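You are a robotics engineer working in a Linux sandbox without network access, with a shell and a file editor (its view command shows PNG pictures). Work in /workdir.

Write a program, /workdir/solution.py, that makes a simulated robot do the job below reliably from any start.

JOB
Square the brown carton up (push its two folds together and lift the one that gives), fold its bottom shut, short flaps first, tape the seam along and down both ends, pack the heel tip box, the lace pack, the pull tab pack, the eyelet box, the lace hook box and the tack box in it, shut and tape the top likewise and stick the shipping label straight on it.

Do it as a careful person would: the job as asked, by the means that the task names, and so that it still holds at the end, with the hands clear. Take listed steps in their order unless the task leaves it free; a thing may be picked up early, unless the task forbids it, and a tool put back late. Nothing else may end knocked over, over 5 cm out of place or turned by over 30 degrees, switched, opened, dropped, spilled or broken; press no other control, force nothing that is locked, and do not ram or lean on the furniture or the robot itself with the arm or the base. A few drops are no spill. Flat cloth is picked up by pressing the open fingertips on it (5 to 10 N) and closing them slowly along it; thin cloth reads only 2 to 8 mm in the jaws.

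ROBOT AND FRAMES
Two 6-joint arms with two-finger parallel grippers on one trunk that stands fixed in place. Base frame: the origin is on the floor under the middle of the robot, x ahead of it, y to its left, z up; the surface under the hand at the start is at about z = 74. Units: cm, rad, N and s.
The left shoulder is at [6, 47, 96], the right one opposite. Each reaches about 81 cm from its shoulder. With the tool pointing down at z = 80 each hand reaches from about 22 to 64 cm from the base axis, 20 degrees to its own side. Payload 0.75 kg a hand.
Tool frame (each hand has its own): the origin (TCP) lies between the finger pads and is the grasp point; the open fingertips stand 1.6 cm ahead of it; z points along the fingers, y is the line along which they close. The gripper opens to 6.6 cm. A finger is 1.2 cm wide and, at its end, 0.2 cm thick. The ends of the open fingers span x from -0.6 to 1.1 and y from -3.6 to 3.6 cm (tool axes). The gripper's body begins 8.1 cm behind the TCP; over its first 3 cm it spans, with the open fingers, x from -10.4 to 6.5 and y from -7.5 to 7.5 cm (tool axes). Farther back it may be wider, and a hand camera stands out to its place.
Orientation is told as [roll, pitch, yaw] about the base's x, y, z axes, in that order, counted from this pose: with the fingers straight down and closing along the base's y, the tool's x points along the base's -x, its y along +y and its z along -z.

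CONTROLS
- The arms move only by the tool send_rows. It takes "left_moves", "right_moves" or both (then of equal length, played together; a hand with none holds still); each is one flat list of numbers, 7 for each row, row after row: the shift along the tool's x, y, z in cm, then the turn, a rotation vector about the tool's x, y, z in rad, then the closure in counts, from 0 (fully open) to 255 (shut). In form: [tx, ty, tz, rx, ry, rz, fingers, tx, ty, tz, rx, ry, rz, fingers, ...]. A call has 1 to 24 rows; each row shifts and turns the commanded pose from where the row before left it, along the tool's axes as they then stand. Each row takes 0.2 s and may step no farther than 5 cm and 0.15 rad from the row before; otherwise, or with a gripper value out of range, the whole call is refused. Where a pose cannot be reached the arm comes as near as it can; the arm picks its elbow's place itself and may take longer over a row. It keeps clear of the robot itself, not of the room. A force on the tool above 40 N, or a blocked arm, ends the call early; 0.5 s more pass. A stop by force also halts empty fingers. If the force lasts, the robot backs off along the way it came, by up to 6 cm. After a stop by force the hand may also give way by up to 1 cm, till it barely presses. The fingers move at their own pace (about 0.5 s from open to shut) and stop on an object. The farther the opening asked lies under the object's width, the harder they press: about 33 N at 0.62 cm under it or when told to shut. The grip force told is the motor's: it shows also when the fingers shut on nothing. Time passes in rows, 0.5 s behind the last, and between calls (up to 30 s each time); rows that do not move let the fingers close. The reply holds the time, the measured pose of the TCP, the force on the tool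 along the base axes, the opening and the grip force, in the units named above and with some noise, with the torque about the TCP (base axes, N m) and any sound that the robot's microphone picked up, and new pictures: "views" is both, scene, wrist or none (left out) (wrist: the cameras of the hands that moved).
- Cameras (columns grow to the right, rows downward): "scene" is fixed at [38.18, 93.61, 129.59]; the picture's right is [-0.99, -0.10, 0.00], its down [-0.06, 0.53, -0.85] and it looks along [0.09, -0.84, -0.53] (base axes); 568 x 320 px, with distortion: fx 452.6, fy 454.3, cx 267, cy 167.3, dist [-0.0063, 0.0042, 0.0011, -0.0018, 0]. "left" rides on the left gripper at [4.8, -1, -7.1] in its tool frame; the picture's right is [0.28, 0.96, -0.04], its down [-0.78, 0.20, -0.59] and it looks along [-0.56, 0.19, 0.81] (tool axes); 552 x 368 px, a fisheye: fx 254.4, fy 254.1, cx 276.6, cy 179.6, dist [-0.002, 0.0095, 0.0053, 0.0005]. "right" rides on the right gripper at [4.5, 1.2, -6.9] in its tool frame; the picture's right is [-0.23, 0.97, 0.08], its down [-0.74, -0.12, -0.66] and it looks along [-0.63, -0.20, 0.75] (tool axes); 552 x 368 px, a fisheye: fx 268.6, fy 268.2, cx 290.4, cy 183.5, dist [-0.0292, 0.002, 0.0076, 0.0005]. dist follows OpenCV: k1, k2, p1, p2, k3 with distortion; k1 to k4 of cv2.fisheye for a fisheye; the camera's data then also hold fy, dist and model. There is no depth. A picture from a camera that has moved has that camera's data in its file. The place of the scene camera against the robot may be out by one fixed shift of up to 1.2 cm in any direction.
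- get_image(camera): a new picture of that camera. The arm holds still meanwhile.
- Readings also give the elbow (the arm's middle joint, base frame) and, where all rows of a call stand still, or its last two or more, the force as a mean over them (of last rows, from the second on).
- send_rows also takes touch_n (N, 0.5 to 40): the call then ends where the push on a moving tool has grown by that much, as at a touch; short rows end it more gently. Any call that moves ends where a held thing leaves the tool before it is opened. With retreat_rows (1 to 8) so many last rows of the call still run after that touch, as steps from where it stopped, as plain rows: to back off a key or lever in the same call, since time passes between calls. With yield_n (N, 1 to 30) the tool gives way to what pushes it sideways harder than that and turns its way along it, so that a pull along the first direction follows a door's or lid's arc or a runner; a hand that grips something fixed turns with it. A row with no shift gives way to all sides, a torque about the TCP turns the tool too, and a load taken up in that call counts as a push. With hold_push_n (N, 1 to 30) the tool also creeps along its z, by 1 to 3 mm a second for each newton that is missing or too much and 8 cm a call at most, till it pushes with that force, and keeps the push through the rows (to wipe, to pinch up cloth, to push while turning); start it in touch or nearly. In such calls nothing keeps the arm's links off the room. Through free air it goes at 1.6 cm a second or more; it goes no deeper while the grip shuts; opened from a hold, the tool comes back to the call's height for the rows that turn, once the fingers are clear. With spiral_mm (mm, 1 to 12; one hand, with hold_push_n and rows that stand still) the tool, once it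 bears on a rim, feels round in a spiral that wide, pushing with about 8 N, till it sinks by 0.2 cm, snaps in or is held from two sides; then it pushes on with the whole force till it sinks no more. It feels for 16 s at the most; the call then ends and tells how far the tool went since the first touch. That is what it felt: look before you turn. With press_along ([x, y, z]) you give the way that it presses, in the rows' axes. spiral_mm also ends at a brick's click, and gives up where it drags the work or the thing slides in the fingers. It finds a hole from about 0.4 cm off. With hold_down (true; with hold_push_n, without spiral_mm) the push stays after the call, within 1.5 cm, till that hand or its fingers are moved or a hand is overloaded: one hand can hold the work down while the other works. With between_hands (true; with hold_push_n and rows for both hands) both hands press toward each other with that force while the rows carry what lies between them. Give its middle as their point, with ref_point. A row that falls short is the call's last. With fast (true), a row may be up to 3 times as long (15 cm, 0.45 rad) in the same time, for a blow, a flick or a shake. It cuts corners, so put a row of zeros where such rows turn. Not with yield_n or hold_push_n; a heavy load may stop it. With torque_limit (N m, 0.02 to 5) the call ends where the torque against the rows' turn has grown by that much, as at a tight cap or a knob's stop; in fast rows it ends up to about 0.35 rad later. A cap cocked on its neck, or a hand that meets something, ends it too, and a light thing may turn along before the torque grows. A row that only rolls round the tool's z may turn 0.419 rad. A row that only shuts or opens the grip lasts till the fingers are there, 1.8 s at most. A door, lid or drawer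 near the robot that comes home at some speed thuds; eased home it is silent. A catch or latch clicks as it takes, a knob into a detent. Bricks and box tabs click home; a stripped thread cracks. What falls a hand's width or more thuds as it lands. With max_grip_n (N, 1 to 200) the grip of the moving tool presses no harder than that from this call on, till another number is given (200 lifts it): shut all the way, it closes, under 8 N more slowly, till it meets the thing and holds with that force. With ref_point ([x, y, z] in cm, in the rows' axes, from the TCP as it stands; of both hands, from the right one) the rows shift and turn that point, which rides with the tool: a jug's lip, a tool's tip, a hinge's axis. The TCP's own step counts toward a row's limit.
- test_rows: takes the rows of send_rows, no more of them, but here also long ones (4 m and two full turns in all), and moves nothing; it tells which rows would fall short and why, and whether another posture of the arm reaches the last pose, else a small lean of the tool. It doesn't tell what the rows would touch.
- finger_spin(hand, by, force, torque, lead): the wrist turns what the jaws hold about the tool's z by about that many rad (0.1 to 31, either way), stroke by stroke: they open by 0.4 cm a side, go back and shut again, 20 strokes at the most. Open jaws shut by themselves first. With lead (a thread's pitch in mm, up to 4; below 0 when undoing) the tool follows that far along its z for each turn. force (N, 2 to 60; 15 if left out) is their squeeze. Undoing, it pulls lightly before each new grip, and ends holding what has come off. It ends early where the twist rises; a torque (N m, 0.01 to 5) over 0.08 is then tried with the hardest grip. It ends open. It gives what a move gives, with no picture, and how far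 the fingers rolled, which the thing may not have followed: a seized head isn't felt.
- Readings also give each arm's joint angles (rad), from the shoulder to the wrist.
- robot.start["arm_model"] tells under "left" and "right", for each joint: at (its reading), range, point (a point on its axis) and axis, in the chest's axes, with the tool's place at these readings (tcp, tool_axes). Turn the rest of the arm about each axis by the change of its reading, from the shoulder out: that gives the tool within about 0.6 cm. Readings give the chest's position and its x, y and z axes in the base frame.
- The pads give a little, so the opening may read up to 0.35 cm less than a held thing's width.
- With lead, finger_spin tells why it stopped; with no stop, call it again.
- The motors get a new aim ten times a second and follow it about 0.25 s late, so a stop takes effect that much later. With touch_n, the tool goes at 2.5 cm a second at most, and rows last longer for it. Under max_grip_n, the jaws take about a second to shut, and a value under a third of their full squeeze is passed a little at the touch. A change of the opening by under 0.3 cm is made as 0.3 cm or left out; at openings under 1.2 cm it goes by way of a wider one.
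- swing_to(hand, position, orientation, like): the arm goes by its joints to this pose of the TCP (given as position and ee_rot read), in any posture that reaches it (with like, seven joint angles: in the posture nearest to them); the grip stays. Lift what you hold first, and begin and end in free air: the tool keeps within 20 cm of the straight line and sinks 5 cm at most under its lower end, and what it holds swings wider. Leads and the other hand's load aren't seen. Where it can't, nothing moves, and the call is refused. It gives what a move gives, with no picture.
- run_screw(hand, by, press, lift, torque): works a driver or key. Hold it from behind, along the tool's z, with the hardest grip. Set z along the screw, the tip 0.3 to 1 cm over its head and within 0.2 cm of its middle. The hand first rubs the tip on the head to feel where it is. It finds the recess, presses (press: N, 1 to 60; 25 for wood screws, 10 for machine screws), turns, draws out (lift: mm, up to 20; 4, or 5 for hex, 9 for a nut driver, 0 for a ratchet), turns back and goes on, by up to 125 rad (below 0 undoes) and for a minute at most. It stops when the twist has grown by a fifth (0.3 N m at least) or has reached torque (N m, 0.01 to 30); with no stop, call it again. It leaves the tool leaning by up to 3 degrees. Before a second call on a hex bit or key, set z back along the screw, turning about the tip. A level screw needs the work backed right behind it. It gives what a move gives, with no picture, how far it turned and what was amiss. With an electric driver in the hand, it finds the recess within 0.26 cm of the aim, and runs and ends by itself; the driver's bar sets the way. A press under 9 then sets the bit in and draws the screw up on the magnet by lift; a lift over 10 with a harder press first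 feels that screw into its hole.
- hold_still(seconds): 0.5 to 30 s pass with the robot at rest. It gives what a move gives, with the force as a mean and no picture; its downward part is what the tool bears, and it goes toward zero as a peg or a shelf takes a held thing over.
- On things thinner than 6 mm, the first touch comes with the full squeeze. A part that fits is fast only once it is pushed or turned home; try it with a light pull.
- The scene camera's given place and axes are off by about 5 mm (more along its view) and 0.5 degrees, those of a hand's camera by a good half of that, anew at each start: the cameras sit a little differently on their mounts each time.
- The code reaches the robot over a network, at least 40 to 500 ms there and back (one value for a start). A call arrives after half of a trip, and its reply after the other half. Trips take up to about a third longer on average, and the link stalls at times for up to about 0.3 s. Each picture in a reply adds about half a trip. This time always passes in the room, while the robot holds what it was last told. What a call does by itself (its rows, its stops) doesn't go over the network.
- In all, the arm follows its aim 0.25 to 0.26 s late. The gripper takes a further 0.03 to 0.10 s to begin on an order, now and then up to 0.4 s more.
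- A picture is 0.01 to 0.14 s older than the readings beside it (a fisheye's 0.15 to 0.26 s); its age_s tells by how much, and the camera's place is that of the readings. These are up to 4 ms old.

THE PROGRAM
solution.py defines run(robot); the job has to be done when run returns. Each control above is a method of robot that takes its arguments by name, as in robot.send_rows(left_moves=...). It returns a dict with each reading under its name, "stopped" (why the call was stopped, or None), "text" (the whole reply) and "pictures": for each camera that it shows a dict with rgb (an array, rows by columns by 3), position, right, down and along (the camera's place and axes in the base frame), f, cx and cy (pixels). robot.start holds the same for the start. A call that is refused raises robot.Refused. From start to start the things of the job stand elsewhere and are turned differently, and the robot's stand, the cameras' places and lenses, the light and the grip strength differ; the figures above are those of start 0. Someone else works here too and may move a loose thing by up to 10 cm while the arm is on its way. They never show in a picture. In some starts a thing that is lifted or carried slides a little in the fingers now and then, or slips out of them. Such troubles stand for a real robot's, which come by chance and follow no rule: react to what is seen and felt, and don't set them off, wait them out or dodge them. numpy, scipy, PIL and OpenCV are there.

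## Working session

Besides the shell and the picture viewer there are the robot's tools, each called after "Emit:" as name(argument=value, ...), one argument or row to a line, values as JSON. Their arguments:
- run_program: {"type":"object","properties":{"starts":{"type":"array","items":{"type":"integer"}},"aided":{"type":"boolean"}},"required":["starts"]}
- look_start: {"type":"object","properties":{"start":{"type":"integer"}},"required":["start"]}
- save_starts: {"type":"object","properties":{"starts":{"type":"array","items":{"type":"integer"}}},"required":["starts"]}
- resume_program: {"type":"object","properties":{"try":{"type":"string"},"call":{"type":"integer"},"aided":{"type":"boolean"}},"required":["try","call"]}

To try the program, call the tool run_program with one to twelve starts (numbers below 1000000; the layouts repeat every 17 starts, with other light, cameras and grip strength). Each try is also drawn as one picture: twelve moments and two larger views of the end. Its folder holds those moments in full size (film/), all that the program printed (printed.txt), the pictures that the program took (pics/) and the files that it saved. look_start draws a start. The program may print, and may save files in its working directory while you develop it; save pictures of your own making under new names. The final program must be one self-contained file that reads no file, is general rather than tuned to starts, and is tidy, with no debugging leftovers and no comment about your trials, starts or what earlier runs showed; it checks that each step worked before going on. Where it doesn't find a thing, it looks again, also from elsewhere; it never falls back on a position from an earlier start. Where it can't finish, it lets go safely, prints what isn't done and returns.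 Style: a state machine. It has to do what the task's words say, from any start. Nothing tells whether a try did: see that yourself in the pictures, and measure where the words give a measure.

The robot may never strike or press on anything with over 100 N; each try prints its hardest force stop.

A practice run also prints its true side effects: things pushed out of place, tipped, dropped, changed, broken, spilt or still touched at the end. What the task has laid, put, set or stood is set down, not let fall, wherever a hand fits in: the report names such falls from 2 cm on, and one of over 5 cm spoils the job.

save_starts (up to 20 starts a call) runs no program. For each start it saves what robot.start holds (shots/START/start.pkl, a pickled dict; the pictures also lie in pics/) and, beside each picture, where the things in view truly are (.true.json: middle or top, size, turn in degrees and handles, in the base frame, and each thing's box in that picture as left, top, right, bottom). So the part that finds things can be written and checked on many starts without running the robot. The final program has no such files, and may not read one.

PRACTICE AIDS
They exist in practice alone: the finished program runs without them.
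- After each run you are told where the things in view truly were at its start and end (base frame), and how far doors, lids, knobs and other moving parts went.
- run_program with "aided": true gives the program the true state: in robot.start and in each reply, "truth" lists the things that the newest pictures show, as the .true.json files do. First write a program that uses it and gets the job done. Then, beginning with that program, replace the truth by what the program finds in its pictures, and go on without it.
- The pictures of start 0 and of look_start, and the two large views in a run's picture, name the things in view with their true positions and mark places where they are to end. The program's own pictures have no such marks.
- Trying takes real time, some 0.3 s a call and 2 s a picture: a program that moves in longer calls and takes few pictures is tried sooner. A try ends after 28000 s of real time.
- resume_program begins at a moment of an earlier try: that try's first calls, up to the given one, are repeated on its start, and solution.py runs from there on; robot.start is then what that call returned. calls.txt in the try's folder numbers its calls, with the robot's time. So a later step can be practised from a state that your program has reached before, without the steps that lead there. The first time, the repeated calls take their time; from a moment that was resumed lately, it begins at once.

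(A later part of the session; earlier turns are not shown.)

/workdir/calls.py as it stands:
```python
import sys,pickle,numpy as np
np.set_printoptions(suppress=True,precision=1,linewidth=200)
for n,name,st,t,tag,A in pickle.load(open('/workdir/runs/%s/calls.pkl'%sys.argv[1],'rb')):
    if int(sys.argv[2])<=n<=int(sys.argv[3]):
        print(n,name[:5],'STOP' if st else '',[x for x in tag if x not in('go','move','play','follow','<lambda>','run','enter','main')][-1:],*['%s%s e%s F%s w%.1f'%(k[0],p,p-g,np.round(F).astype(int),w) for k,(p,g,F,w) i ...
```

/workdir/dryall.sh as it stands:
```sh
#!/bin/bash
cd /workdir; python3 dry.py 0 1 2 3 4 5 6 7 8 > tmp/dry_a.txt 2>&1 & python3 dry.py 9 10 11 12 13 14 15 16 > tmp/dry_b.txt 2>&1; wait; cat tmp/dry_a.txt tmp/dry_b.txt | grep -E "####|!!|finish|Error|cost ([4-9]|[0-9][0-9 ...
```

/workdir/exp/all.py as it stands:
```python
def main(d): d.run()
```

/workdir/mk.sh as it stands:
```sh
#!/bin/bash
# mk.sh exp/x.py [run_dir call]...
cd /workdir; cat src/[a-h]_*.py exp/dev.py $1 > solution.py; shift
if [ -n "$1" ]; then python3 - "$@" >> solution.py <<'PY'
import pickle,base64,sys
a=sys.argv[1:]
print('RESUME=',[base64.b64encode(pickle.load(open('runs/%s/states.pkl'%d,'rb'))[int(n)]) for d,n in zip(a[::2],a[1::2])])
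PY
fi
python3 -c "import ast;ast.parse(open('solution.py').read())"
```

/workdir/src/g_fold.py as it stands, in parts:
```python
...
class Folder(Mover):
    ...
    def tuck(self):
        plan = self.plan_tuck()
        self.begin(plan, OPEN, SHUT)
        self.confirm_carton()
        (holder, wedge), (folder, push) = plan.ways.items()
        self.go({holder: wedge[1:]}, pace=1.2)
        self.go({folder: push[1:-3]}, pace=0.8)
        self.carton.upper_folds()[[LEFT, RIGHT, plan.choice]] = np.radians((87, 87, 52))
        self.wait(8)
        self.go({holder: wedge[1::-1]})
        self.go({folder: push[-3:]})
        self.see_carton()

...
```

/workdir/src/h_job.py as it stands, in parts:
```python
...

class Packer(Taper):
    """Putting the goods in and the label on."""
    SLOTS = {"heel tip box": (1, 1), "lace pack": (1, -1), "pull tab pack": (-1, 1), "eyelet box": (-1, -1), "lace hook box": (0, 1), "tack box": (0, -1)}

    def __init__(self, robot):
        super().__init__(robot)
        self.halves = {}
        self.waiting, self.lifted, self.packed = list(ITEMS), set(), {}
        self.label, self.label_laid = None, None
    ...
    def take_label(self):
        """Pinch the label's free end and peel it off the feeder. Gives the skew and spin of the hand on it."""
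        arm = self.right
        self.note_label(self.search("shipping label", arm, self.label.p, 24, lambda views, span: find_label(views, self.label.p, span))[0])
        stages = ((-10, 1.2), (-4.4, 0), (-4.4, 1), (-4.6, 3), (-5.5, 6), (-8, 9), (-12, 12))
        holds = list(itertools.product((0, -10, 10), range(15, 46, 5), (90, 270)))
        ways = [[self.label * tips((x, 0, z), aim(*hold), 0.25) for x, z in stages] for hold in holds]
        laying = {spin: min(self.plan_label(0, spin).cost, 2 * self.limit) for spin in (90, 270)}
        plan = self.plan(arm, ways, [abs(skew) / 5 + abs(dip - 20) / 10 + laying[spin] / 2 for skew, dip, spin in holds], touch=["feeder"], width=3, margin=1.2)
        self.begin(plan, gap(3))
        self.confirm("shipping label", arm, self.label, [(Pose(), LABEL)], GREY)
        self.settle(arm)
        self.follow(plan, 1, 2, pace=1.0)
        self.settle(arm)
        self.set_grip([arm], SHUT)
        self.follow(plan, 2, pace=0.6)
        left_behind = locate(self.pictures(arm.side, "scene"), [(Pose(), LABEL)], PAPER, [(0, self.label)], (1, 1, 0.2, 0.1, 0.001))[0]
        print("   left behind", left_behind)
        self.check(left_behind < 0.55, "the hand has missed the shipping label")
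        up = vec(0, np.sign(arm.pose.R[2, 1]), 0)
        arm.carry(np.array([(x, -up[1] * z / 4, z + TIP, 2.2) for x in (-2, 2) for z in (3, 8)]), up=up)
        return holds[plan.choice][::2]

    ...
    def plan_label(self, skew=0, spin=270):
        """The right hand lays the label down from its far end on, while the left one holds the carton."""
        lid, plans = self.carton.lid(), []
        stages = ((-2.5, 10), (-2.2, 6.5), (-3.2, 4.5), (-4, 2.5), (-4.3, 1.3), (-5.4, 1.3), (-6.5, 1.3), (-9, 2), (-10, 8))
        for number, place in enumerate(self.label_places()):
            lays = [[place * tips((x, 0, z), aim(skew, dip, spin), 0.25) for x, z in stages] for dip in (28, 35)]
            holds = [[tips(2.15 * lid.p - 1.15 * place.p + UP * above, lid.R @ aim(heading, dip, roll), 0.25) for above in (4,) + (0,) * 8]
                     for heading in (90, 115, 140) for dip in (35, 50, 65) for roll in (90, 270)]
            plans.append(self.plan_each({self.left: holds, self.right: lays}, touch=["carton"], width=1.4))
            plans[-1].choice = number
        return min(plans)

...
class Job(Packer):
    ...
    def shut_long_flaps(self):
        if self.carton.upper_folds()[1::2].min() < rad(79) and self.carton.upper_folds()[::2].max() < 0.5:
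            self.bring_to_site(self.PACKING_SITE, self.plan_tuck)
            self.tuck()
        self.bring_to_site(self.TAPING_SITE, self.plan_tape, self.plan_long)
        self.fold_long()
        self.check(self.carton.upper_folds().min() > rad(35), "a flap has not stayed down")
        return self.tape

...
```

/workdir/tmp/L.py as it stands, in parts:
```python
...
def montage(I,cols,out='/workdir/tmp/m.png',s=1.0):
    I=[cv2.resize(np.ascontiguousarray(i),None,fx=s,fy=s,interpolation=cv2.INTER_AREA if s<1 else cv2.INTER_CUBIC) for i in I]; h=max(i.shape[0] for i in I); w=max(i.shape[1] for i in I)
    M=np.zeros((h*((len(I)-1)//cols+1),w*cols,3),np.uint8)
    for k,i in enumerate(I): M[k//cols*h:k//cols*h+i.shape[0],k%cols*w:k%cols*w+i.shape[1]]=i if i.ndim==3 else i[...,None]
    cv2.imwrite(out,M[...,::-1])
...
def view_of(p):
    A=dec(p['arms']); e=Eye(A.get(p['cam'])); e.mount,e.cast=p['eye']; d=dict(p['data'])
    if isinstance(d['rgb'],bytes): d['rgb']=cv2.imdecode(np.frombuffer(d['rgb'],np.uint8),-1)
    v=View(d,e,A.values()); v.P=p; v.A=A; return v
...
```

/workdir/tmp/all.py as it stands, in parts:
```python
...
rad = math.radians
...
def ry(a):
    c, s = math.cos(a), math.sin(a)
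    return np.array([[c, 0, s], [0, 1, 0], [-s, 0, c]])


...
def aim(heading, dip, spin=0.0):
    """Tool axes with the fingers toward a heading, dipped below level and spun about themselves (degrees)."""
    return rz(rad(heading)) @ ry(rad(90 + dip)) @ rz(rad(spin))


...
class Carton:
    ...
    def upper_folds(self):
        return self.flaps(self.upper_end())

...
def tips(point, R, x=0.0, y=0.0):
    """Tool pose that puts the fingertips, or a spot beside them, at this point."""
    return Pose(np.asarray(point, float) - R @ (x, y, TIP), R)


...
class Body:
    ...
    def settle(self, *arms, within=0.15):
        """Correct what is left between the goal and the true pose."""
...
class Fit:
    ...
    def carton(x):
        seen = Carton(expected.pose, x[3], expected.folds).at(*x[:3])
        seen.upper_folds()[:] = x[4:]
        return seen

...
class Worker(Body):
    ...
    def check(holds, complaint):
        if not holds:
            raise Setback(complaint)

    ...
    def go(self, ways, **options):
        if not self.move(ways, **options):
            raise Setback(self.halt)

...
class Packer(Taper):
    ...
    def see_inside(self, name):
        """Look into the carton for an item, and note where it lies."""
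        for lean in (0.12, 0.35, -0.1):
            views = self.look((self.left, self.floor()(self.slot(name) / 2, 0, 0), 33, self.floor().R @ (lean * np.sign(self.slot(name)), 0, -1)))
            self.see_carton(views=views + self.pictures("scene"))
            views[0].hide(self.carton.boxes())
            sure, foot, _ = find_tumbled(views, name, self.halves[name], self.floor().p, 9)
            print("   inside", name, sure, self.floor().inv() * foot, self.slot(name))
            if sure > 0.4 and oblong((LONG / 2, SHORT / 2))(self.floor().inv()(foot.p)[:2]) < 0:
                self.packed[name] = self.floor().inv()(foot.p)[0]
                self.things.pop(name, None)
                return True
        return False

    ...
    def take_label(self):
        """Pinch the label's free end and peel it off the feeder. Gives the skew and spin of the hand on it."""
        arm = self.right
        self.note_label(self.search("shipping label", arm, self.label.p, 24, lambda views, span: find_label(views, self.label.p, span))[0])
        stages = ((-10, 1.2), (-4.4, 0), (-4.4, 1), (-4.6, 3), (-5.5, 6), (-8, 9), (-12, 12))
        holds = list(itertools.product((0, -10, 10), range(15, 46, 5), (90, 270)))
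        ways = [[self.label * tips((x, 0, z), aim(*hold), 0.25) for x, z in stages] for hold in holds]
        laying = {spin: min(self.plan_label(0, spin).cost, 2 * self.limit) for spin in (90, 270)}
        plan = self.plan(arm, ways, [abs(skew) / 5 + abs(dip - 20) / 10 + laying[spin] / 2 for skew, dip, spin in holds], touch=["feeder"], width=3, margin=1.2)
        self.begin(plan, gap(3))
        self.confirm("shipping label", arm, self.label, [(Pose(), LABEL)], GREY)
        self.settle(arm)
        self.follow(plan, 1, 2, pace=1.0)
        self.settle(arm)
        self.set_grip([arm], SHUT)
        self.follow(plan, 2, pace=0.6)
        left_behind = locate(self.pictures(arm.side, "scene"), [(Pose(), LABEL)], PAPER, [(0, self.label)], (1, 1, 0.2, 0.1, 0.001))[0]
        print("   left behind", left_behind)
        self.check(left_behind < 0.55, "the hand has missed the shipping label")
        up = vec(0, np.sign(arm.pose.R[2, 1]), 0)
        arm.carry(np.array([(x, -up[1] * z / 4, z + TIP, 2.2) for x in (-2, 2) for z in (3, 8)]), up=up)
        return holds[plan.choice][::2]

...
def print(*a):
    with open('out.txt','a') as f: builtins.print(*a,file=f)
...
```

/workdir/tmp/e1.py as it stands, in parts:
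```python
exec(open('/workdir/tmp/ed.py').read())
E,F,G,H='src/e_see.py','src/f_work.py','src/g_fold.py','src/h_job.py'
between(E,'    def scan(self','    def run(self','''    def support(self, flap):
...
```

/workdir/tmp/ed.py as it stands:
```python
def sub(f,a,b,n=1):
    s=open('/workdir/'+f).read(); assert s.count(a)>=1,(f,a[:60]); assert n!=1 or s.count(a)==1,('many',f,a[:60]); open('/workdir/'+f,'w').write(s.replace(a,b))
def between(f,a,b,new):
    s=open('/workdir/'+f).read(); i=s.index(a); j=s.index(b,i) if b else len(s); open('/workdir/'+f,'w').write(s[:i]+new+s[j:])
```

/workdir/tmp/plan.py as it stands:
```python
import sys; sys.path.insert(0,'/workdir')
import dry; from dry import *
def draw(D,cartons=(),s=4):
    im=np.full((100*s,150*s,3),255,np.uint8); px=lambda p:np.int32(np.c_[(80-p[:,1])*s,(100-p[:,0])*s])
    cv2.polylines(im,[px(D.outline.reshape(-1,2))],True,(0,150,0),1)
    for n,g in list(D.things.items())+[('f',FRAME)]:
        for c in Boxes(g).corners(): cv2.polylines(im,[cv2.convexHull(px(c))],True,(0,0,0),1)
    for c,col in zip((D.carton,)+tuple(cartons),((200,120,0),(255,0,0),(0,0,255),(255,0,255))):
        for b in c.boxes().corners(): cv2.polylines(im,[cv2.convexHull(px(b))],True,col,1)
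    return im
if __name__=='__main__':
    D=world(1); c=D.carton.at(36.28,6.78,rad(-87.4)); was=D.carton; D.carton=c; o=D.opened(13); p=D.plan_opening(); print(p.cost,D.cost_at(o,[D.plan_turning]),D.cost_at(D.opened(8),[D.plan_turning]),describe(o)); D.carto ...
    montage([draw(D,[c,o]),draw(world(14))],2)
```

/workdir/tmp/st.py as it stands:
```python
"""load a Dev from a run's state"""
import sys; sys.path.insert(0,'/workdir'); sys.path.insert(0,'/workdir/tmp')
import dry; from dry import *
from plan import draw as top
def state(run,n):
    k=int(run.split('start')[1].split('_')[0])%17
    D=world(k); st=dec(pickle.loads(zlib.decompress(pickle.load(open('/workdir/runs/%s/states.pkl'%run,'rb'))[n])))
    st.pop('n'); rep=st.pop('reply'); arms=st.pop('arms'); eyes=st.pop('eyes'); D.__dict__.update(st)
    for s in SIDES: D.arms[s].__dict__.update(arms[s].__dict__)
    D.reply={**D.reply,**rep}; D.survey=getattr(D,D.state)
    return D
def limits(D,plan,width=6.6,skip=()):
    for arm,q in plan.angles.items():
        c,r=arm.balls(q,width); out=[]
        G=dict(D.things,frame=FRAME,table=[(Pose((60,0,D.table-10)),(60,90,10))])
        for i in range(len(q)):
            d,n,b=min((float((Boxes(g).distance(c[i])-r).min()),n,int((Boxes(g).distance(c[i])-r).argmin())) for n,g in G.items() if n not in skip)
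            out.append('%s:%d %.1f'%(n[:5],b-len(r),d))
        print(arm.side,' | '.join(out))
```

```bash
cd /workdir && python3 - <<'EOF'
import sys,re; sys.path.insert(0,'tmp')
from ed import *
sub('src/g_fold.py','''        self.go({holder: wedge[1:]}, pace=1.2)
''','''        self.go({holder: wedge[1:]}, pace=1.2)
        self.settle(holder, within=0.5)
''')
sub('src/h_job.py','''            self.tuck()
''','''            self.tuck()
            self.check(self.carton.upper_folds()[::2].max() > 0.5, "the long flap has not gone over the short ones")
''')
sub('src/h_job.py','''class Packer(Taper):''','''def on_label(place, x, z, skew, dip, spin):
    """The hand at a label; however skew it holds, the label bends straight across."""
    return place * tips((x, 0, z), ry(rad(dip)) @ aim(skew, 0, spin), 0.25)


class Packer(Taper):''')
sub('src/h_job.py','self.label * tips((x, 0, z), aim(*hold), 0.25)','on_label(self.label, x, z, *hold)')
sub('src/h_job.py','place * tips((x, 0, z), aim(skew, dip, spin), 0.25)','on_label(place, x, z, skew, dip, spin)')
EOF
ls runs/083_start12 runs/083_start12/film; grep -n -A40 "== tape" runs/083_start12/out.txt | cut -c1-190 | tail -60; cat tmp/a.txt
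```

```text
runs/083_start12:
calls.pkl
calls.txt
film
film.png
out.txt
pics
pics.pkl
printed.txt
solution.py
states.pkl

runs/083_start12/film:
00_0s.png
01_34s.png
02_64s.png
03_113s.png
04_154s.png
05_206s.png
06_243s.png
07_310s.png
08_390s.png
09_458s.png
10_480s.png
11_534s.png
60-   confirm tape gun 0.8045112781954887 [ 0.02  0.18 -0.28] -0.0011756411733861993
61-   #153 begin see_grasp cost 0.1 choice 11 ['r']
62-   grasp [ 41.47 -17.18  -1.81  -0.16  -0.03   0.01] 0.8043478260869565
63-       TRUE gun [-0.15  0.12  0.17] [-0.08 -0.08  0.27]
64-   #160 begin run_tape cost 0.9 choice 0.4270161187616429 ['l', 'r']
65-   TXT 162 heard: thud
66-   TXT 162 stopped in row 21 (right hand): the held thing left the tool
67-!! #163 tape stopped in row 21 (right hand): the held thing left the tool; the commanded pose [('tape', 2067), ('run_tape', 1735), ('begin', 2222), ('begin', 1117), ('travel', 1177), ('ar
68-   #163 at l tip[ 40.7   5.5 116.8] e[ 0.07 -0.05 -0.16] F[-2.  2. -2.] w6.6
69-   #163 at r tip[ 59.2 -17.  105.2] e[-0.01  0.03  0.01] F[-7. -2. -7.] w0.0
70-   carton share 0.94
71-       meant (43.0 -9.6 88.2) yaw -31.4 up -1.00 corner 88.0 [51 87 51 88]
72-       seen  (37.8 -6.7 88.2) yaw -34.4 up -1.00 corner 88.1 [51 88 52 87]
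73:== tape #171 t406 real681 cpu63
74-   search tape gun 0.1590909090909091 [ 62.72 -20.88  77.45]
75-   search tape gun 0.21739130434782608 [ 62.85 -21.49  77.44]
76-   search tape gun 0.21904761904761905 [ 62.97 -22.68  77.43]
77-   search tape gun 0.21904761904761905 [ 62.97 -22.68  77.43]
78-!! #181 tape the tape gun is not to be found [('tape', 2065), ('take_gun', 1646), ('search', 1245)]
79-   #181 at l tip[ 35.6   3.5 111.2] e[-0.33  0.2   0.89] F[ 6. -4.  4.] w6.6
80-   #181 at r tip[ 46.1 -46.1 100.3] e[ 0.02  0.04 -0.02] F[18.  3.  4.] w6.57
81-   carton share 0.91
82-       seen  (37.9 -6.7 88.2) yaw -34.3 up -1.00 corner 88.1 [51 87 51 88]
83:== tape #189 t431 real714 cpu67
84-   search tape gun 0.11764705882352941 [ 62.99 -22.44  77.46]
85-   search tape gun 0.11764705882352941 [ 62.99 -22.44  77.46]
86-   search tape gun 0.11016949152542373 [ 63.08 -22.39  77.43]
87-   search tape gun 0.11016949152542373 [ 63.08 -22.39  77.43]
88-!! #199 tape the tape gun is not to be found [('tape', 2065), ('take_gun', 1646), ('search', 1245)]
89-   #199 at l tip[ 30.6   6.3 110.7] e[-0.15  0.15  0.38] F[ 12. -12.   7.] w6.6
90-   #199 at r tip[ 46.5 -47.4 100.7] e[ 0.08 -0.13 -0.  ] F[18.  1.  4.] w6.57
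91-   carton share 0.92
92-       seen  (37.9 -6.8 88.2) yaw -34.3 up -1.00 corner 88.1 [51 87 51 89]
93:== tape #207 t457 real786 cpu72
94-   site 2 0.7260135960645644
95-   shift to [ 42. -10. -35.]
96-   #207 begin shift cost 0.2 choice 6 ['l', 'r']
97-   confirm carton 0.8225806451612904 52
98-   carton share 0.90
99-       seen  (42.2 -10.1 88.2) yaw -33.7 up -1.00 corner 87.2 [50 86 51 89]
100-   search tape gun 0.2857142857142857 [ 68.36 -16.24  77.4 ]
101-   search tape gun 0.12234042553191489 [ 69.54 -35.05  77.41]
102-   search tape gun 0.2430939226519337 [ 54.92 -15.82  77.4 ]
103-   search tape gun 0.24344569288389514 [ 53.16 -17.13  77.39]
104-!! #228 tape the tape gun is not to be found [('tape', 2065), ('take_gun', 1646), ('search', 1245)]
105-   #228 at l tip[ 28.9   4.2 106.5] e[-0.26  0.07 -0.02] F[-4.  8. -5.] w6.6
106-   #228 at r tip[ 46.  -48.5 100.7] e[-0.    0.06 -0.15] F[18. -2.  5.] w6.57
107-   carton share 0.90
108-       seen  (42.2 -10.1 88.2) yaw -33.7 up -1.00 corner 87.2 [50 87 51 89]
109:== tape #236 t509 real889 cpu84
110-   site 1 -0.6176688843372343
111-   search tape gun 0.0 [ 28.8  -14.38  77.48]
112-   search tape gun 0.0 [ 48.25 -34.75  77.48]
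113-   search tape gun 0.36 [ 49.5  -28.4   77.53]
114-   search tape gun 0.3025210084033613 [ 49.5  -28.4   77.53]
115-!! #246 tape the tape gun is not to be found [('tape', 2065), ('take_gun', 1646), ('search', 1245)]
116-   #246 at l tip[ 29.2   4.2 106.6] e[-0.12  0.12  0.06] F[2. 0. 6.] w6.6
117-   #246 at r tip[ 46.5 -47.2 100.7] e[ 0.01  0.09 -0.05] F[20. -0.  4.] w6.57
118-Not done: shutting and taping the bottom, packing the heel tip box, packing the lace pack, packing the pull tab pack, packing the eyelet box, packing the lace hook box, packing the tack 
119-END #251 t534 real909
083_start14 see pull tab pack False 601 0.75 0.5 -1 False
083_start2 see heel tip box False 259 0.78 0.2 0 False
scale 20 min [-0.03 -0.03  0.  ] med [-0.02 -0.01  0.  ] max [-0.01 -0.    0.  ]
seeTrue 111 min [0.59 0.06 0.  ] med [0.85 0.2  0.4 ] max [1.04 0.74 3.  ]
stockTrue 120 min [0.69 0.02 0.  ] med [0.9  0.2  0.31] max [1.05 0.62 2.  ]
```

```bash
cd /workdir && grep -l "left the tool" runs/*/out.txt | while read f; do echo $f; grep "TXT.*left the tool" $f | cut -c1-120; done; grep -c "begin run_tape" runs/0[78]*/out.txt | grep -v ":0" | tr '\n' ' ' | sed 's/runs\///g;s/\/out.txt//g'; python3 calls.py 083_start12 150 164 r; cat > tmp/s1.py <<'EOF'
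from st import *
P=pickle.load(open('/workdir/runs/083_start12/pics.pkl','rb'))
print([(p['n'],p['cam']) for p in P if 150<p['n']<182])
montage([view_of(p).rgb for p in P if p['n'] in (158,160,171,173,175,177)],2)
for p in P:
  if p['n'] in (148,149,150,171,173):
    print([t for t in p['truth'] if 'gun' in t['name']])
EOF
python3 tmp/s1.py
```

```text
runs/065_start0/out.txt
   TXT 300 stopped in row 4 (left hand): the held thing left the tool; the commanded pose is now the measured one
runs/077_start102/out.txt
   TXT 196 stopped in row 18 (right hand): the held thing left the tool
   TXT 275 stopped in row 4 (right hand): the held thing left the tool
   TXT 388 stopped in row 1 (left hand): the held thing left the tool
runs/077_start107/out.txt
   TXT 289 stopped in row 3 (left hand): the held thing left the tool
runs/083_start12/out.txt
   TXT 162 stopped in row 21 (right hand): the held thing left the tool
075_start0:4 075_start2:1 075_start4:4 077_start102:3 077_start103:2 077_start107:2 077_start108:4 077_start109:2 083_start1:2 083_start10:2 083_start11:2 083_start12:1 083_start13:2 083_start14:4 083_start15:2 083_start16:2 083_start2:2 083_start6:1 083_start8:2 083_start9:2 150 send_  ['take_gun'] r[ 44.7 -46.9  75.6] e[-0.  0. -0.] F[0 0 6] w5.0
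151 send_  ['set_grip'] r[ 44.7 -47.   75.4] e[-0.1  0.  -0.1] F[-2  0  4] w2.2
152 send_  ['take_gun'] r[ 44.8 -46.9  89.5] e[ 0.   0.1 -0.1] F[  0   1 -14] w2.2
153 send_  ['set_grip'] r[ 44.7 -46.9  89.5] e[-0.  0. -0.] F[  1   0 -14] w2.2
154 send_  ['arrives'] r[ 44.7 -46.9  89.5] e[-0.  0. -0.] F[  1  -1 -14] w2.2
155 send_  ['arrives'] r[ 54.5 -28.5 109.1] e[ 0.   0.2 -0.1] F[  3   2 -11] w2.2
156 send_  ['arrives'] r[ 41.5  -7.  104.5] e[ 0.   0.2 -0.2] F[-13 -11  -8] w2.2
157 send_  ['arrives'] r[ 41.5  -7.  104.5] e[ 0.   0.2 -0.2] F[-14 -10  -8] w2.2
159 send_  ['arrives'] r[ 41.5  -6.9 104.5] e[-0.   0.2 -0.1] F[-10  -8  -5] w2.2
161 send_  ['arrives'] r[ 67.8 -32.5 108.6] e[ 0.   0.1 -0.1] F[30  2  2] w2.2
162 send_ STOP ['arrives'] r[ 59.2 -17.  105.2] e[-0.   0.3 -0. ] F[8 4 5] w0.0
163 swing  ['arrives'] r[ 59.2 -17.  105.2] e[-0.  0.  0.] F[-7 -2 -7] w0.0
164 send_  ['let_go'] r[ 59.2 -17.  105.2] e[-0.  0.  0.] F[-7 -2 -7] w0.0
[(158, 'left'), (160, 'left'), (169, 'left'), (170, 'right'), (171, 'scene'), (173, 'right'), (175, 'right'), (177, 'right'), (179, 'right'), (181, 'right')]
[{'name': 'red tape gun', 'centre': [45.7, -43.6, 77.5], 'size': [30.7, 12.5, 5.8], 'yaw': 41.0, 'tilt': 0, 'foot_top_z': [74.6, 80.4], 'handles': [[39.8, -51.0, 77.5]]}]
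[]
[{'name': 'red tape gun', 'centre': [64.4, -25.9, 77.4], 'size': [30.7, 12.5, 5.8], 'yaw': -165.0, 'tilt': 176, 'foot_top_z': [73.3, 81.4], 'handles': [[73.9, -25.2, 76.7]]}]
```

View /workdir/tmp/m.png

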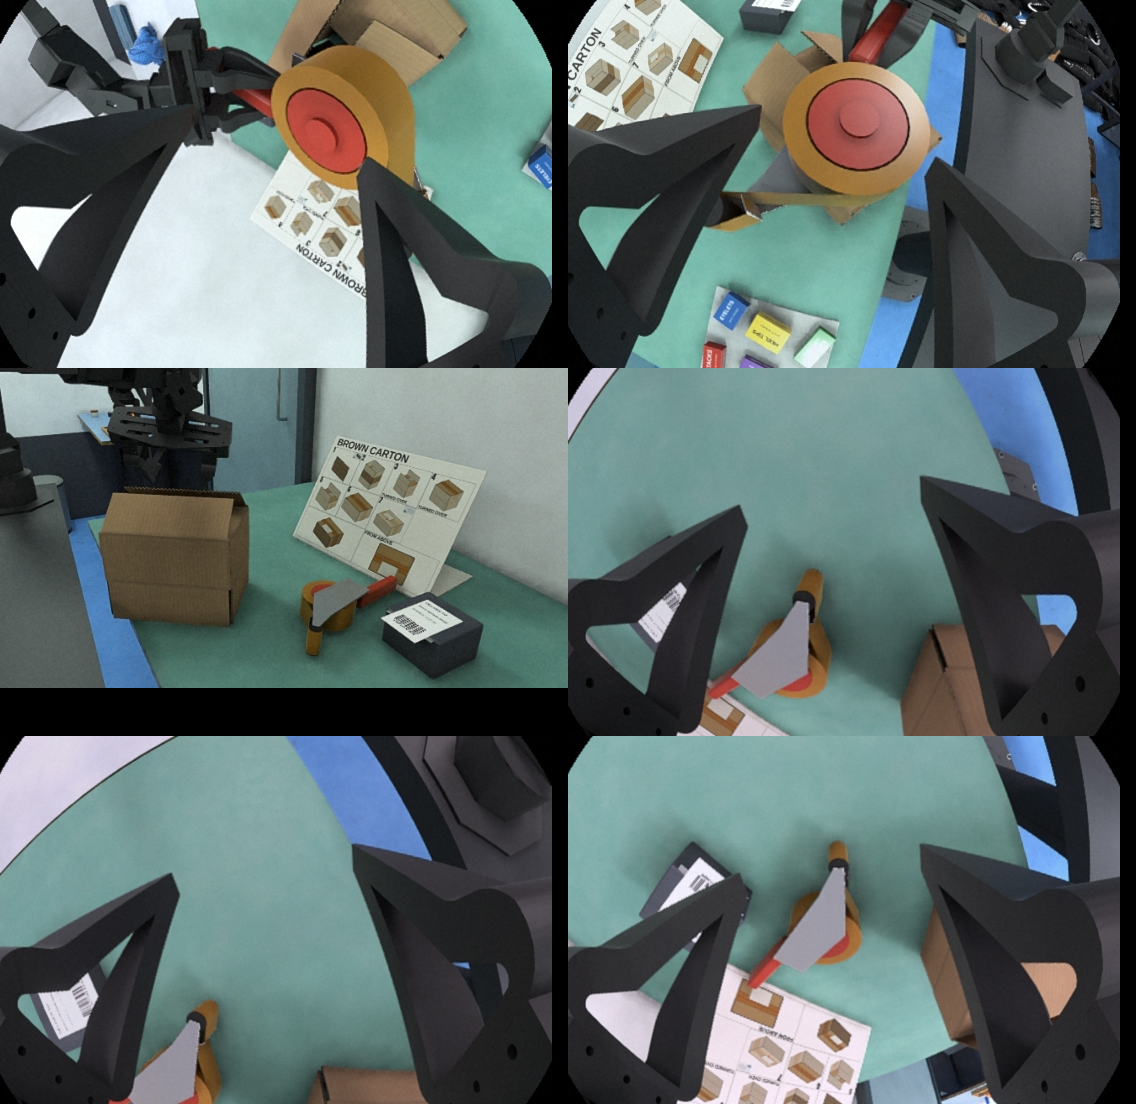

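```bash
cd /workdir && grep -n -B7 -A12 "TXT.*right hand): the held thing left" runs/077_start102/out.txt | cut -c1-200; python3 calls.py 077_start102 190 197 r;  python3 calls.py 077_start102 268 276 r; grep -n -B4 -A3 "TXT.*left hand): the held thing left" runs/077_start10[27]/out.txt | cut -c1-200; cat runs/083_start12/printed.txt | head; grep -E "^ *(15[0-9]|16[0-3])\b" runs/083_start12/calls.txt | cut -c1-150
```

```text
77-   carton share 0.72
78-       seen  (41.4 -8.9 87.8) yaw -31.3 up -1.00 corner 89.2 [87 93 78 92]
79-       TRUE  (41.2 -8.8 87.8) yaw -31.2 up -1.00 corner 89.6 [90 90 90 91]
80-== tape #188 t468 real581 cpu41
81-   search tape gun 0.8863636363636364 [ 53.79 -40.95  76.75]
82-   #190 begin take_gun cost 2.1 choice 60 ['r']
83-   confirm tape gun 0.7819548872180451 [0.17 0.06 0.1 ] -0.002509787923593798
84:   TXT 196 stopped in row 18 (right hand): the held thing left the tool
85-!! #197 tape stopped in row 18 (right hand): the held thing left the tool; the commanded pose [('tape', 1998), ('take_gun', 1625), ('follow', 1116), ('go', 1120)]
86-   #197 at l tip[ 34.    2.8 110.2] e[-0.08 -0.03 -0.22] F[ 0. -0.  0.] w6.55
87-   #197 at r tip[ 37.8 -35.3  89.3] e[0.01 0.02 0.01] F[-3. -1. -3.] w0.0
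88-   carton share 0.71
89-       seen  (41.3 -8.9 87.8) yaw -31.5 up -1.00 corner 88.9 [86 92 78 92]
90-       TRUE  (41.2 -8.8 87.8) yaw -31.2 up -1.00 corner 89.6 [90 90 90 91]
91-== tape #205 t496 real612 cpu44
92-   search tape gun 0.8461538461538461 [ 52.61 -41.28  76.76]
93-   #207 begin take_gun cost 2.9 choice 75 ['r']
94-   confirm tape gun 0.7461538461538462 [ 0.1  -0.05  0.06] -0.0087661091238595
95-   #216 begin see_grasp cost 0.1 choice 10 ['r']
96-   grasp [ 36.72 -16.94  -1.31  -0.09  -0.01  -0.  ] 0.9041095890410958
--
116-       seen  (41.6 -9.2 87.8) yaw -31.0 up -1.00 corner 89.6 [89 95 78 92]
117-       TRUE  (41.5 -9.2 87.8) yaw -31.1 up -1.00 corner 89.5 [90 90 90 91]
118-== tape #261 t643 real832 cpu51
119-   search tape gun 0.9041095890410958 [ 54.97 -41.25  76.82]
120-   #263 begin take_gun cost 1.4 choice 30 ['r']
121-   confirm tape gun 0.5785123966942148 [0.28 0.16 0.01] 0.007926790176830845
122-   #273 begin see_grasp cost 0.1 choice 9 ['r']
123:   TXT 275 stopped in row 4 (right hand): the held thing left the tool
124-!! #276 tape stopped in row 4 (right hand): the held thing left the tool; the commanded pose  [('tape', 1999), ('see_grasp', 2164), ('see_grasp', 1633), ('begin', 2148), ('begin', 1113), ('travel'
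125-   #276 at l tip[ 35.6  42.3 102.3] e[-0.38  0.01 -0.09] F[ 2. -0.  3.] w6.57
126-   #276 at r tip[ 43. -33.  94.] e[0.08 0.03 0.09] F[ 5.  2. -1.] w0.0
127-   carton share 0.72
128-       seen  (41.6 -9.2 87.8) yaw -31.0 up -1.00 corner 88.9 [ 86  96  78 100]
129-       TRUE  (41.5 -9.2 87.8) yaw -31.0 up -1.00 corner 89.5 [90 90 90 91]
130-== tape #284 t684 real878 cpu54
131-   site 1 -0.6732076164999194
132-   search tape gun 0.9102564102564102 [ 50.19 -43.29  76.81]
133-   #286 begin take_gun cost 2.4 choice 75 ['r']
134-   confirm tape gun 0.7175572519083969 [0.08 0.14 0.01] -0.0021822936050782116
135-   #292 begin see_grasp cost 0.1 choice 9 ['r']
191 send_  ['arrives'] r[ 37.2 -35.4  82. ] e[ 0.1 -0.1  0.1] F[10  6 -3] w5.0
193 send_  ['take_gun'] r[ 37.1 -35.5  74.8] e[-0.1 -0.2 -0. ] F[3 2 6] w5.0
194 send_  ['settle'] r[ 37.1 -35.3  74.7] e[-0.  -0.  -0.1] F[3 1 5] w5.0
195 send_  ['set_grip'] r[ 37.1 -35.2  74.7] e[-0.   0.1 -0.1] F[0 1 8] w2.2
196 send_ STOP ['take_gun'] r[ 37.7 -35.3  89.3] e[0.6 0.  0.5] F[5 2 3] w0.0
197 swing  ['take_gun'] r[ 37.8 -35.3  89.3] e[0. 0. 0.] F[-3 -1 -3] w0.0
268 send_  ['settle'] r[ 38.3 -34.8  75. ] e[-0.1  0.5  0.1] F[ 1  2 -8] w5.0
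269 send_  ['settle'] r[ 38.7 -35.4  75.1] e[ 0.3 -0.1  0.2] F[ 3  4 -7] w5.0
270 send_  ['settle'] r[ 38.5 -35.3  74.8] e[ 0.1  0.  -0.1] F[2 1 3] w5.0
271 send_  ['set_grip'] r[ 38.3 -35.4  74.8] e[-0.1 -0.1 -0.2] F[ 1 -1  3] w2.2
272 send_  ['take_gun'] r[ 38.5 -35.6  88.9] e[ 0.1 -0.3 -0. ] F[  2  -1 -15] w2.2
273 send_  ['set_grip'] r[ 38.5 -35.7  88.9] e[ 0.1 -0.3 -0. ] F[  2   1 -14] w2.2
274 send_  ['arrives'] r[ 38.5 -35.7  88.9] e[ 0.1 -0.3 -0. ] F[  3   1 -13] w2.2
275 send_ STOP ['arrives'] r[ 42.9 -33.   93.9] e[  6.3 -26.6 -10.3] F[-4 -2 -2] w0.0
276 swing  ['arrives'] r[ 43. -33.  94.] e[0.1 0.  0.1] F[ 5  2 -1] w0.0
runs/077_start102/out.txt-184-   pack lace pack (-9, 0, 8) -16 1.3216631684081497 0.25632179019539664
runs/077_start102/out.txt-185-   #382 begin pack_item cost 1.3 choice (-9, 0, 8) ['l']
runs/077_start102/out.txt-186-   confirm lace pack 0.8648648648648649 [-0.    0.03 -0.23] -0.0020607075642240513
runs/077_start102/out.txt-187-   #387 begin pack_item cost 0.3 choice 31 ['l']
runs/077_start102/out.txt:188:   TXT 388 stopped in row 1 (left hand): the held thing left the tool
runs/077_start102/out.txt-189-!! #389 pack stopped in row 1 (left hand): the held thing left the tool; the commanded pose i [('pack', 2021), ('pack_item', 1818), ('begin', 2148), ('begin', 1113), ('tr
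runs/077_start102/out.txt-190-   #389 at l tip[60.1 33.9 82.4] e[0. 0. 0.] F[ 6. -1. -2.] w0.0
runs/077_start102/out.txt-191-   #389 at r tip[25.  -8.9 94.6] e[-0.07  0.08 -0.04] F[ 1. -1.  3.] w6.6
--
runs/077_start107/out.txt-132-   search lace hook box 0.8214285714285714 [43.98 30.32 74.52]
runs/077_start107/out.txt-133-   pack lace hook box (9, 180, 0) 8 0.08702601411881042 0.06342443849282686
runs/077_start107/out.txt-134-   #284 begin pack_item cost 0.1 choice (9, 180, 0) ['l']
runs/077_start107/out.txt-135-   confirm lace hook box 0.8428571428571429 [ 0.11 -0.1  -0.07] -4.850810465306665e-06
runs/077_start107/out.txt:136:   TXT 289 stopped in row 3 (left hand): the held thing left the tool
runs/077_start107/out.txt-137-!! #290 pack stopped in row 3 (left hand): the held thing left the tool; the commanded pose i [('pack', 2021), ('pack_item', 1817), ('follow', 1116), ('go', 1120)]
runs/077_start107/out.txt-138-   #290 at l tip[44.  30.3 81.9] e[-0.03  0.05 -0.01] F[-5.  2. -3.] w0.06
runs/077_start107/out.txt-139-   #290 at r tip[ 35.9 -41.9 102.6] e[-0.14  0.34  0.21] F[-1. -0. -1.] w6.59
150 356.7 s send_rows
151 359.4 s send_rows
152 363.6 s send_rows
153 364.9 s send_rows
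154 370.2 s send_rows
155 373.5 s send_rows
156 376.6 s send_rows
157 379.7 s send_rows
158 379.9 s get_image
159 384.0 s send_rows
160 384.2 s get_image
161 389.8 s send_rows
162 395.6 s send_rows
163 396.4 s swing_to
```

```bash
cd /workdir && cat tmp/b.txt; TR=5 timeout 570 ./dryall.sh
```

```text
077_start102 inside heel tip box True 379 0.58 1.6 0 False
077_start103 inside lace hook box False 313 0.39 44.8 -72 False
083_start13 inside heel tip box True 281 0.5 1.6 90 True
083_start14 inside pull tab pack True 618 0.52 0.2 0 False
083_start15 inside heel tip box True 256 0.49 1.7 -90 False
083_start16 inside heel tip box True 249 0.54 1.7 90 False
083_start2 inside heel tip box True 274 0.71 0.2 0 False
083_start2 inside lace hook box False 331 0.31 27.5 77 False
083_start9 inside tack box True 387 0.73 0.6 -1 False
insideFalse 121 min [-0.1   0.24  0.  ] med [ 0.   34.92 46.  ] max [ 0.39 57.43 90.  ]
insideTrue 88 min [0.49 0.01 0.  ] med [0.85 0.13 0.48] max [ 1.03  1.67 89.74]
```

```bash
cd /workdir && pkill -f dry.py; cat tmp/dry_a.txt tmp/dry_b.txt | grep -E "####|!!|finish|Error|cost ([4-9]|[0-9][0-9])\." | cut -c1-130; sed -i 's/if sure > 0.4 and oblong/if sure > 0.43 and oblong/' src/h_job.py; ./mk.sh exp/all.py; sed -i 's|\[abs(skew) / 5 + abs(dip - 20)|[-abs(skew) / 10 + abs(dip - 20)|' solution.py; grep -c "\-abs(skew) / 10" solution.py
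```

```text
#### layout 0
   #104 begin pack_item cost 5.3 choice (-27, 180, -16) ['l']
== finish #223 t694 real62 cpu61
#### layout 1
   #58 begin run_tape cost 7.2 choice 3.5623222041471325 ['l', 'r']
   #87 begin turn_over cost 4.9 choice [<L.Carton object at ['l', 'r']
== finish #230 t714 real79 cpu139
#### layout 2
   #86 begin turn_over cost 4.4 choice [<L.Carton object at ['l', 'r']
== finish #230 t711 real67 cpu204
#### layout 3
== finish #220 t697 real42 cpu245
#### layout 4
   #43 begin fold_long cost 4.5 choice 14 ['l', 'r']
   #99 begin pack_item cost 6.6 choice (-27, 0, -16) ['l']
   #138 begin turn_item cost 4.6 choice 2 ['l']
   #141 begin pack_item cost 8.0 choice (45, 192, -16) ['l']
== finish #234 t730 real84 cpu328
#### layout 5
== finish #226 t712 real59 cpu387
#### layout 6
   #101 begin pack_item cost 5.0 choice (-27, 180, 16) ['l']
   #152 begin pack_item cost 0.0 choice 22#### layout 9
== finish #229 t716 real69 cpu68
#### layout 10
   #85 begin turn_over cost 8.8 choice [<L.Carton object at ['l', 'r']
== finish #228 t713 real81 cpu148
#### layout 11
   #100 begin pack_item cost 4.2 choice (-18, 180, 16) ['l']
== finish #237 t728 real66 cpu212
#### layout 12
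   #209 begin take_label cost 4.4 choice 23 ['r']
== finish #229 t715 real72 cpu282
#### layout 13
   #111 begin pack_item cost 4.6 choice (-27, 180, -16) ['l']
== finish #231 t718 real85 cpu366
#### layout 14
   #46 begin fold_long cost 4.5 choice 14 ['l', 'r']
   #104 begin pack_item cost 4.9 choice (-27, 156, 0) ['l']
   #113 begin turn_item cost 38.7 choice 4 ['l']
!! #113 pack the hands have no room to work [('pack', 2153), ('pack_item', 1923), ('turn_item', 27), ('turn_item', 1909), ('begin'
   #117 begin turn_item cost 38.7 choice 4 ['l']
!! #117 pack the hands have no room to work [('pack', 2153), ('pack_item', 1923), ('turn_item', 27), ('turn_item', 1909), ('begin'
   #121 begin turn_item cost 38.7 choice 4 ['l']
!! #121 pack the hands have no room to work [('pack', 2153), ('pack_item', 1923), ('turn_item', 27), ('turn_item', 1909), ('begin'
== finish #242 t746 real43 cpu408
#### layout 15
== finish #227 t708 real59 cpu466
#### layout 16
   #203 begin take_label cost 4.1 choice 23 ['r']
== finish #221 t691 real66 cpu529
1
```

Emit:
run_program(
  starts=[119,121,122,123,124,125,126,129,131,132,133,135],
  aided=true,
)

```text
start 119: the program ran to its end; ended at 1161 s after 510 calls; force stops 0; side effects: none; picture: runs/084_start119/film.png
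truly, at the start (base frame, cm): brown carton middle [41.6, 9.6, 74.2], turned -88.0 degrees; heel tip box middle [66.9, 41.7, 76.5], turned 143.0 degrees; brown carton inside top [37.1, 9.5, 82.9], turned -88.0 degrees; lace pack middle [59.4, 33.4, 75.9], turned 64.0 degrees; pull tab pack middle [72.6, 34.2, 75.8], turned 44.0 degrees; eyelet box middle [52.0, 36.4, 76.2], turned 74.0 degrees; lace hook box middle [63.9, 26.4, 76.2], turned 145.0 degrees; tack box middle [59.4, 44.3, 76.1], turned 78.0 degrees; shipping label middle [62.0, -42.8, 81.6], turned -89.0 degrees; brown carton back bottom flap middle [32.7, -7.7, 75.2], turned to 0.0 degrees (shut 90.0, open 0.0); spares board middle [62.6, 35.7, 74.3], turned -132.0 degrees; brown carton left wall middle [41.5, 13.1, 74.9], turned to 2.0 degrees (shut 90.0, open 0.0); brown carton left top flap middle [50.5, 13.4, 74.9], turned to 0.0 degrees (shut 90.0, open 0.0); brown carton left bottom flap middle [32.5, 12.8, 74.9], turned to 0.0 degrees (shut 90.0, open 0.0); brown carton back wall middle [42.1, -7.4, 75.2], turned to 178.0 degrees (shut 90.0, open 0.0); brown carton front bottom flap middle [32.2, 9.3, 74.2], turned to 0.0 degrees (shut 90.0, open 0.0)
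truly, at the end (base frame, cm): brown carton middle [43.1, -0.9, 79.3], turned -30.0 degrees; shipping label middle [37.0, -11.9, 84.6], turned -120.0 degrees; red tape gun middle [40.5, -34.0, 76.9], turned -8.0 degrees; brown carton back top flap middle [36.8, -12.3, 84.3], turned to 90.1 degrees (shut 90.0, open 0.0); brown carton back wall middle [34.7, -16.0, 79.3], turned to 90.8 degrees (shut 90.0, open 0.0); brown carton right top flap middle [45.7, -12.4, 84.0], turned to 90.0 degrees (shut 90.0, open 0.0); label feeder middle [64.6, -42.8, 77.8], turned -89.0 degrees; brown carton right wall middle [49.5, -14.5, 79.3], turned to 89.2 degrees (shut 90.0, open 0.0); spares board middle [62.6, 35.7, 74.3], turned -132.0 degrees; brown carton left top flap middle [32.1, -4.5, 84.0], turned to 90.0 degrees (shut 90.0, open 0.0); brown carton front top flap middle [41.0, -4.6, 84.3], turned to 90.3 degrees (shut 90.0, open 0.0)
truly, parts that move: brown carton back bottom flap turns from 90 (shut) to 0 (open) degrees: 0 at the start, 0 to 90.3 on the way, 90 at the end; brown carton left wall turns from 90 (shut) to 0 (open) degrees: 2 at the start, 2 to 96.5 on the way, 89.2 at the end; brown carton left top flap turns from 90 (shut) to 0 (open) degrees: 0 at the start, 0 to 121 on the way, 90 at the end; brown carton left bottom flap turns from 90 (shut) to 0 (open) degrees: 0 at the start, -0.4 to 141.8 on the way, 89.7 at the end; brown carton back wall turns from 90 (shut) to 0 (open) degrees: 178 at the start, 45.6 to 178 on the way, 90.8 at the end; brown carton front bottom flap turns from 90 (shut) to 0 (open) degrees: 0 at the start, -1.1 to 90.3 on the way, 90 at the end; brown carton right wall turns from 90 (shut) to 0 (open) degrees: 2 at the start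, 2 to 134.4 on the way, 89.2 at the end; brown carton front top flap turns from 90 (shut) to 0 (open) degrees: 0 at the start, 0 to 90.3 on the way, 90.3 at the end

start 121: the program ran to its end; ended at 1216 s after 540 calls; force stops 0; side effects: none; picture: runs/084_start121/film.png
truly, at the start (base frame, cm): brown carton middle [41.2, 12.5, 74.2], turned -68.0 degrees; heel tip box middle [36.1, 32.2, 76.4], turned -55.0 degrees; brown carton inside top [37.1, 10.8, 82.9], turned -68.0 degrees; lace pack middle [32.8, 41.7, 75.8], turned -18.0 degrees; pull tab pack middle [27.5, 29.2, 75.7], turned 12.0 degrees; eyelet box middle [26.4, 37.2, 76.1], turned 135.0 degrees; lace hook box middle [42.3, 42.5, 76.1], turned 169.0 degrees; tack box middle [44.7, 34.8, 76.0], turned 39.0 degrees; shipping label middle [71.9, -32.7, 81.6], turned -95.0 degrees; brown carton front bottom flap middle [32.5, 9.0, 74.2], turned to 0.0 degrees (shut 90.0, open 0.0); brown carton left bottom flap middle [31.5, 12.4, 74.9], turned to 0.0 degrees (shut 90.0, open 0.0); brown carton back bottom flap middle [38.9, -6.8, 75.2], turned to 0.0 degrees (shut 90.0, open 0.0); spares board middle [34.7, 36.5, 74.3], turned 104.0 degrees; brown carton right bottom flap middle [40.6, -9.9, 74.5], turned to -0.0 degrees (shut 90.0, open 0.0); brown carton left wall middle [39.9, 15.7, 74.9], turned to 2.0 degrees (shut 90.0, open 0.0); brown carton back wall middle [47.6, -3.2, 75.2], turned to 178.0 degrees (shut 90.0, open 0.0)
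truly, at the end (base frame, cm): brown carton middle [44.7, 3.5, 79.3], turned -30.0 degrees; shipping label middle [38.3, -7.3, 84.5], turned -119.0 degrees; spares board middle [34.7, 36.5, 74.3], turned 104.0 degrees; red tape gun middle [47.9, -34.9, 76.9], turned -11.0 degrees; brown carton back wall middle [36.0, -11.6, 79.3], turned to 90.6 degrees (shut 90.0, open 0.0); brown carton back top flap middle [38.2, -7.9, 84.3], turned to 90.2 degrees (shut 90.0, open 0.0); brown carton right top flap middle [47.1, -8.1, 84.0], turned to 90.0 degrees (shut 90.0, open 0.0); brown carton right wall middle [50.9, -10.2, 79.3], turned to 89.4 degrees (shut 90.0, open 0.0)
truly, parts that move: brown carton front bottom flap turns from 90 (shut) to 0 (open) degrees: 0 at the start, -2.1 to 90.3 on the way, 90 at the end; brown carton left bottom flap turns from 90 (shut) to 0 (open) degrees: 0 at the start, 0 to 140.9 on the way, 89.7 at the end; brown carton back bottom flap turns from 90 (shut) to 0 (open) degrees: 0 at the start, 0 to 90.3 on the way, 90 at the end; brown carton right bottom flap turns from 90 (shut) to 0 (open) degrees: -0 at the start, -0.4 to 142 on the way, 89.7 at the end; brown carton left wall turns from 90 (shut) to 0 (open) degrees: 2 at the start, 2 to 95.6 on the way, 89.4 at the end; brown carton back wall turns from 90 (shut) to 0 (open) degrees: 178 at the start, 49.1 to 178 on the way, 90.6 at the end; brown carton left top flap turns from 90 (shut) to 0 (open) degrees: 0 at the start, 0 to 125 on the way, 90 at the end; brown carton front top flap turns from 90 (shut) to 0 (open) degrees: 0 at the start, -0.5 to 90.3 on the way, 90.3 at the end

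start 122: the program ran to its end; ended at 605 s after 246 calls; force stops 0; side effects: order gun is still touched; picture: runs/084_start122/film.png
truly, at the start (base frame, cm): brown carton middle [44.0, 9.2, 74.8], turned -90.0 degrees; heel tip box middle [63.6, 41.4, 76.9], turned 78.0 degrees; brown carton inside top [39.5, 9.2, 83.5], turned -90.0 degrees; lace pack middle [52.8, 44.0, 76.5], turned -23.0 degrees; pull tab pack middle [61.2, 32.9, 76.3], turned -13.0 degrees; eyelet box middle [49.2, 34.3, 76.7], turned -102.0 degrees; lace hook box middle [52.1, 51.6, 76.7], turned -94.0 degrees; tack box middle [62.6, 50.8, 76.6], turned 62.0 degrees; shipping label middle [72.4, -27.5, 82.1], turned -101.0 degrees; brown carton back bottom flap middle [34.5, -7.8, 75.8], turned to 0.0 degrees (shut 90.0, open 0.0); brown carton back wall middle [43.9, -7.8, 75.8], turned to 178.0 degrees (shut 90.0, open 0.0); brown carton right bottom flap middle [34.9, -11.3, 75.1], turned to -0.0 degrees (shut 90.0, open 0.0); brown carton front bottom flap middle [34.6, 9.2, 74.8], turned to 0.0 degrees (shut 90.0, open 0.0); brown carton right wall middle [43.9, -11.4, 75.1], turned to 2.0 degrees (shut 90.0, open 0.0); brown carton left bottom flap middle [35.0, 12.7, 75.5], turned to 0.0 degrees (shut 90.0, open 0.0); brown carton left wall middle [44.0, 12.7, 75.5], turned to 2.0 degrees (shut 90.0, open 0.0)
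truly, at the end (base frame, cm): brown carton middle [40.0, -16.1, 88.3], turned -29.0 degrees; heel tip box middle [63.6, 41.4, 76.9], turned 78.0 degrees; lace pack middle [52.8, 44.0, 76.5], turned -23.0 degrees; pull tab pack middle [61.2, 32.9, 76.3], turned -13.0 degrees; eyelet box middle [49.2, 34.3, 76.7], turned -102.0 degrees; lace hook box middle [52.1, 51.6, 76.7], turned -94.0 degrees; tack box middle [62.6, 50.8, 76.6], turned 62.0 degrees; shipping label middle [72.4, -27.5, 82.1], turned -101.0 degrees; red tape gun middle [32.5, -44.3, 101.7], turned 180.0 degrees; brown carton front bottom flap middle [42.1, -12.3, 93.3], turned to 90.1 degrees (shut 90.0, open 0.0); brown carton right bottom flap middle [51.4, -12.3, 93.0], turned to 89.9 degrees (shut 90.0, open 0.0); spares board middle [57.7, 42.3, 74.9], turned 174.0 degrees; brown carton front top flap middle [39.9, -16.2, 78.9], turned to -1.3 degrees (shut 90.0, open 0.0); brown carton right wall middle [55.1, -14.5, 88.3], turned to 88.0 degrees (shut 90.0, open 0.0); brown carton left bottom flap middle [37.5, -4.9, 93.0], turned to 89.9 degrees (shut 90.0, open 0.0); brown carton back bottom flap middle [46.8, -4.9, 93.3], turned to 90.2 degrees (shut 90.0, open 0.0)
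truly, parts that move: brown carton back bottom flap turns from 90 (shut) to 0 (open) degrees: 0 at the start, 0 to 90.3 on the way, 90.2 at the end; brown carton back wall turns from 90 (shut) to 0 (open) degrees: 178 at the start, 49.1 to 178 on the way, 92 at the end; brown carton right bottom flap turns from 90 (shut) to 0 (open) degrees: -0 at the start, -2 to 143.7 on the way, 89.9 at the end; brown carton front bottom flap turns from 90 (shut) to 0 (open) degrees: 0 at the start, -0.5 to 90.3 on the way, 90.1 at the end; brown carton right wall turns from 90 (shut) to 0 (open) degrees: 2 at the start, 2 to 130.9 on the way, 88 at the end; brown carton left bottom flap turns from 90 (shut) to 0 (open) degrees: 0 at the start, -0.3 to 142.1 on the way, 89.9 at the end; brown carton left wall turns from 90 (shut) to 0 (open) degrees: 2 at the start, 2 to 93.6 on the way, 88 at the end; brown carton left top flap turns from 90 (shut) to 0 (open) degrees: 0 at the start, 0 to 0 on the way, -0 at the end

start 123: the program ran to its end; ended at 733 s after 281 calls; force stops 0; side effects: none; picture: runs/084_start123/film.png
truly, at the start (base frame, cm): brown carton middle [50.0, 11.5, 74.9], turned -107.0 degrees; heel tip box middle [67.0, 30.0, 77.1], turned 53.0 degrees; brown carton inside top [45.8, 12.8, 83.6], turned -107.0 degrees; lace pack middle [65.6, 40.6, 76.6], turned -86.0 degrees; pull tab pack middle [58.7, 31.2, 76.4], turned 83.0 degrees; eyelet box middle [57.4, 41.4, 76.9], turned -148.0 degrees; lace hook box middle [72.4, 41.0, 76.9], turned 9.0 degrees; tack box middle [75.5, 29.5, 76.8], turned 78.0 degrees; shipping label middle [66.8, -41.3, 82.2], turned -96.0 degrees; brown carton back bottom flap middle [36.0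, -1.9, 75.9], turned to 0.0 degrees (shut 90.0, open 0.0); brown carton right bottom flap middle [35.3, -5.4, 75.2], turned to -0.0 degrees (shut 90.0, open 0.0); brown carton back wall middle [44.9, -4.8, 75.9], turned to 178.0 degrees (shut 90.0, open 0.0); brown carton front bottom flap middle [41.1, 14.3, 74.9], turned to 0.0 degrees (shut 90.0, open 0.0); brown carton back top flap middle [53.9, -7.6, 75.9], turned to 0.0 degrees (shut 90.0, open 0.0); brown carton left bottom flap middle [42.5, 17.5, 75.6], turned to 0.0 degrees (shut 90.0, open 0.0); brown carton left wall middle [51.1, 14.8, 75.6], turned to 2.0 degrees (shut 90.0, open 0.0)
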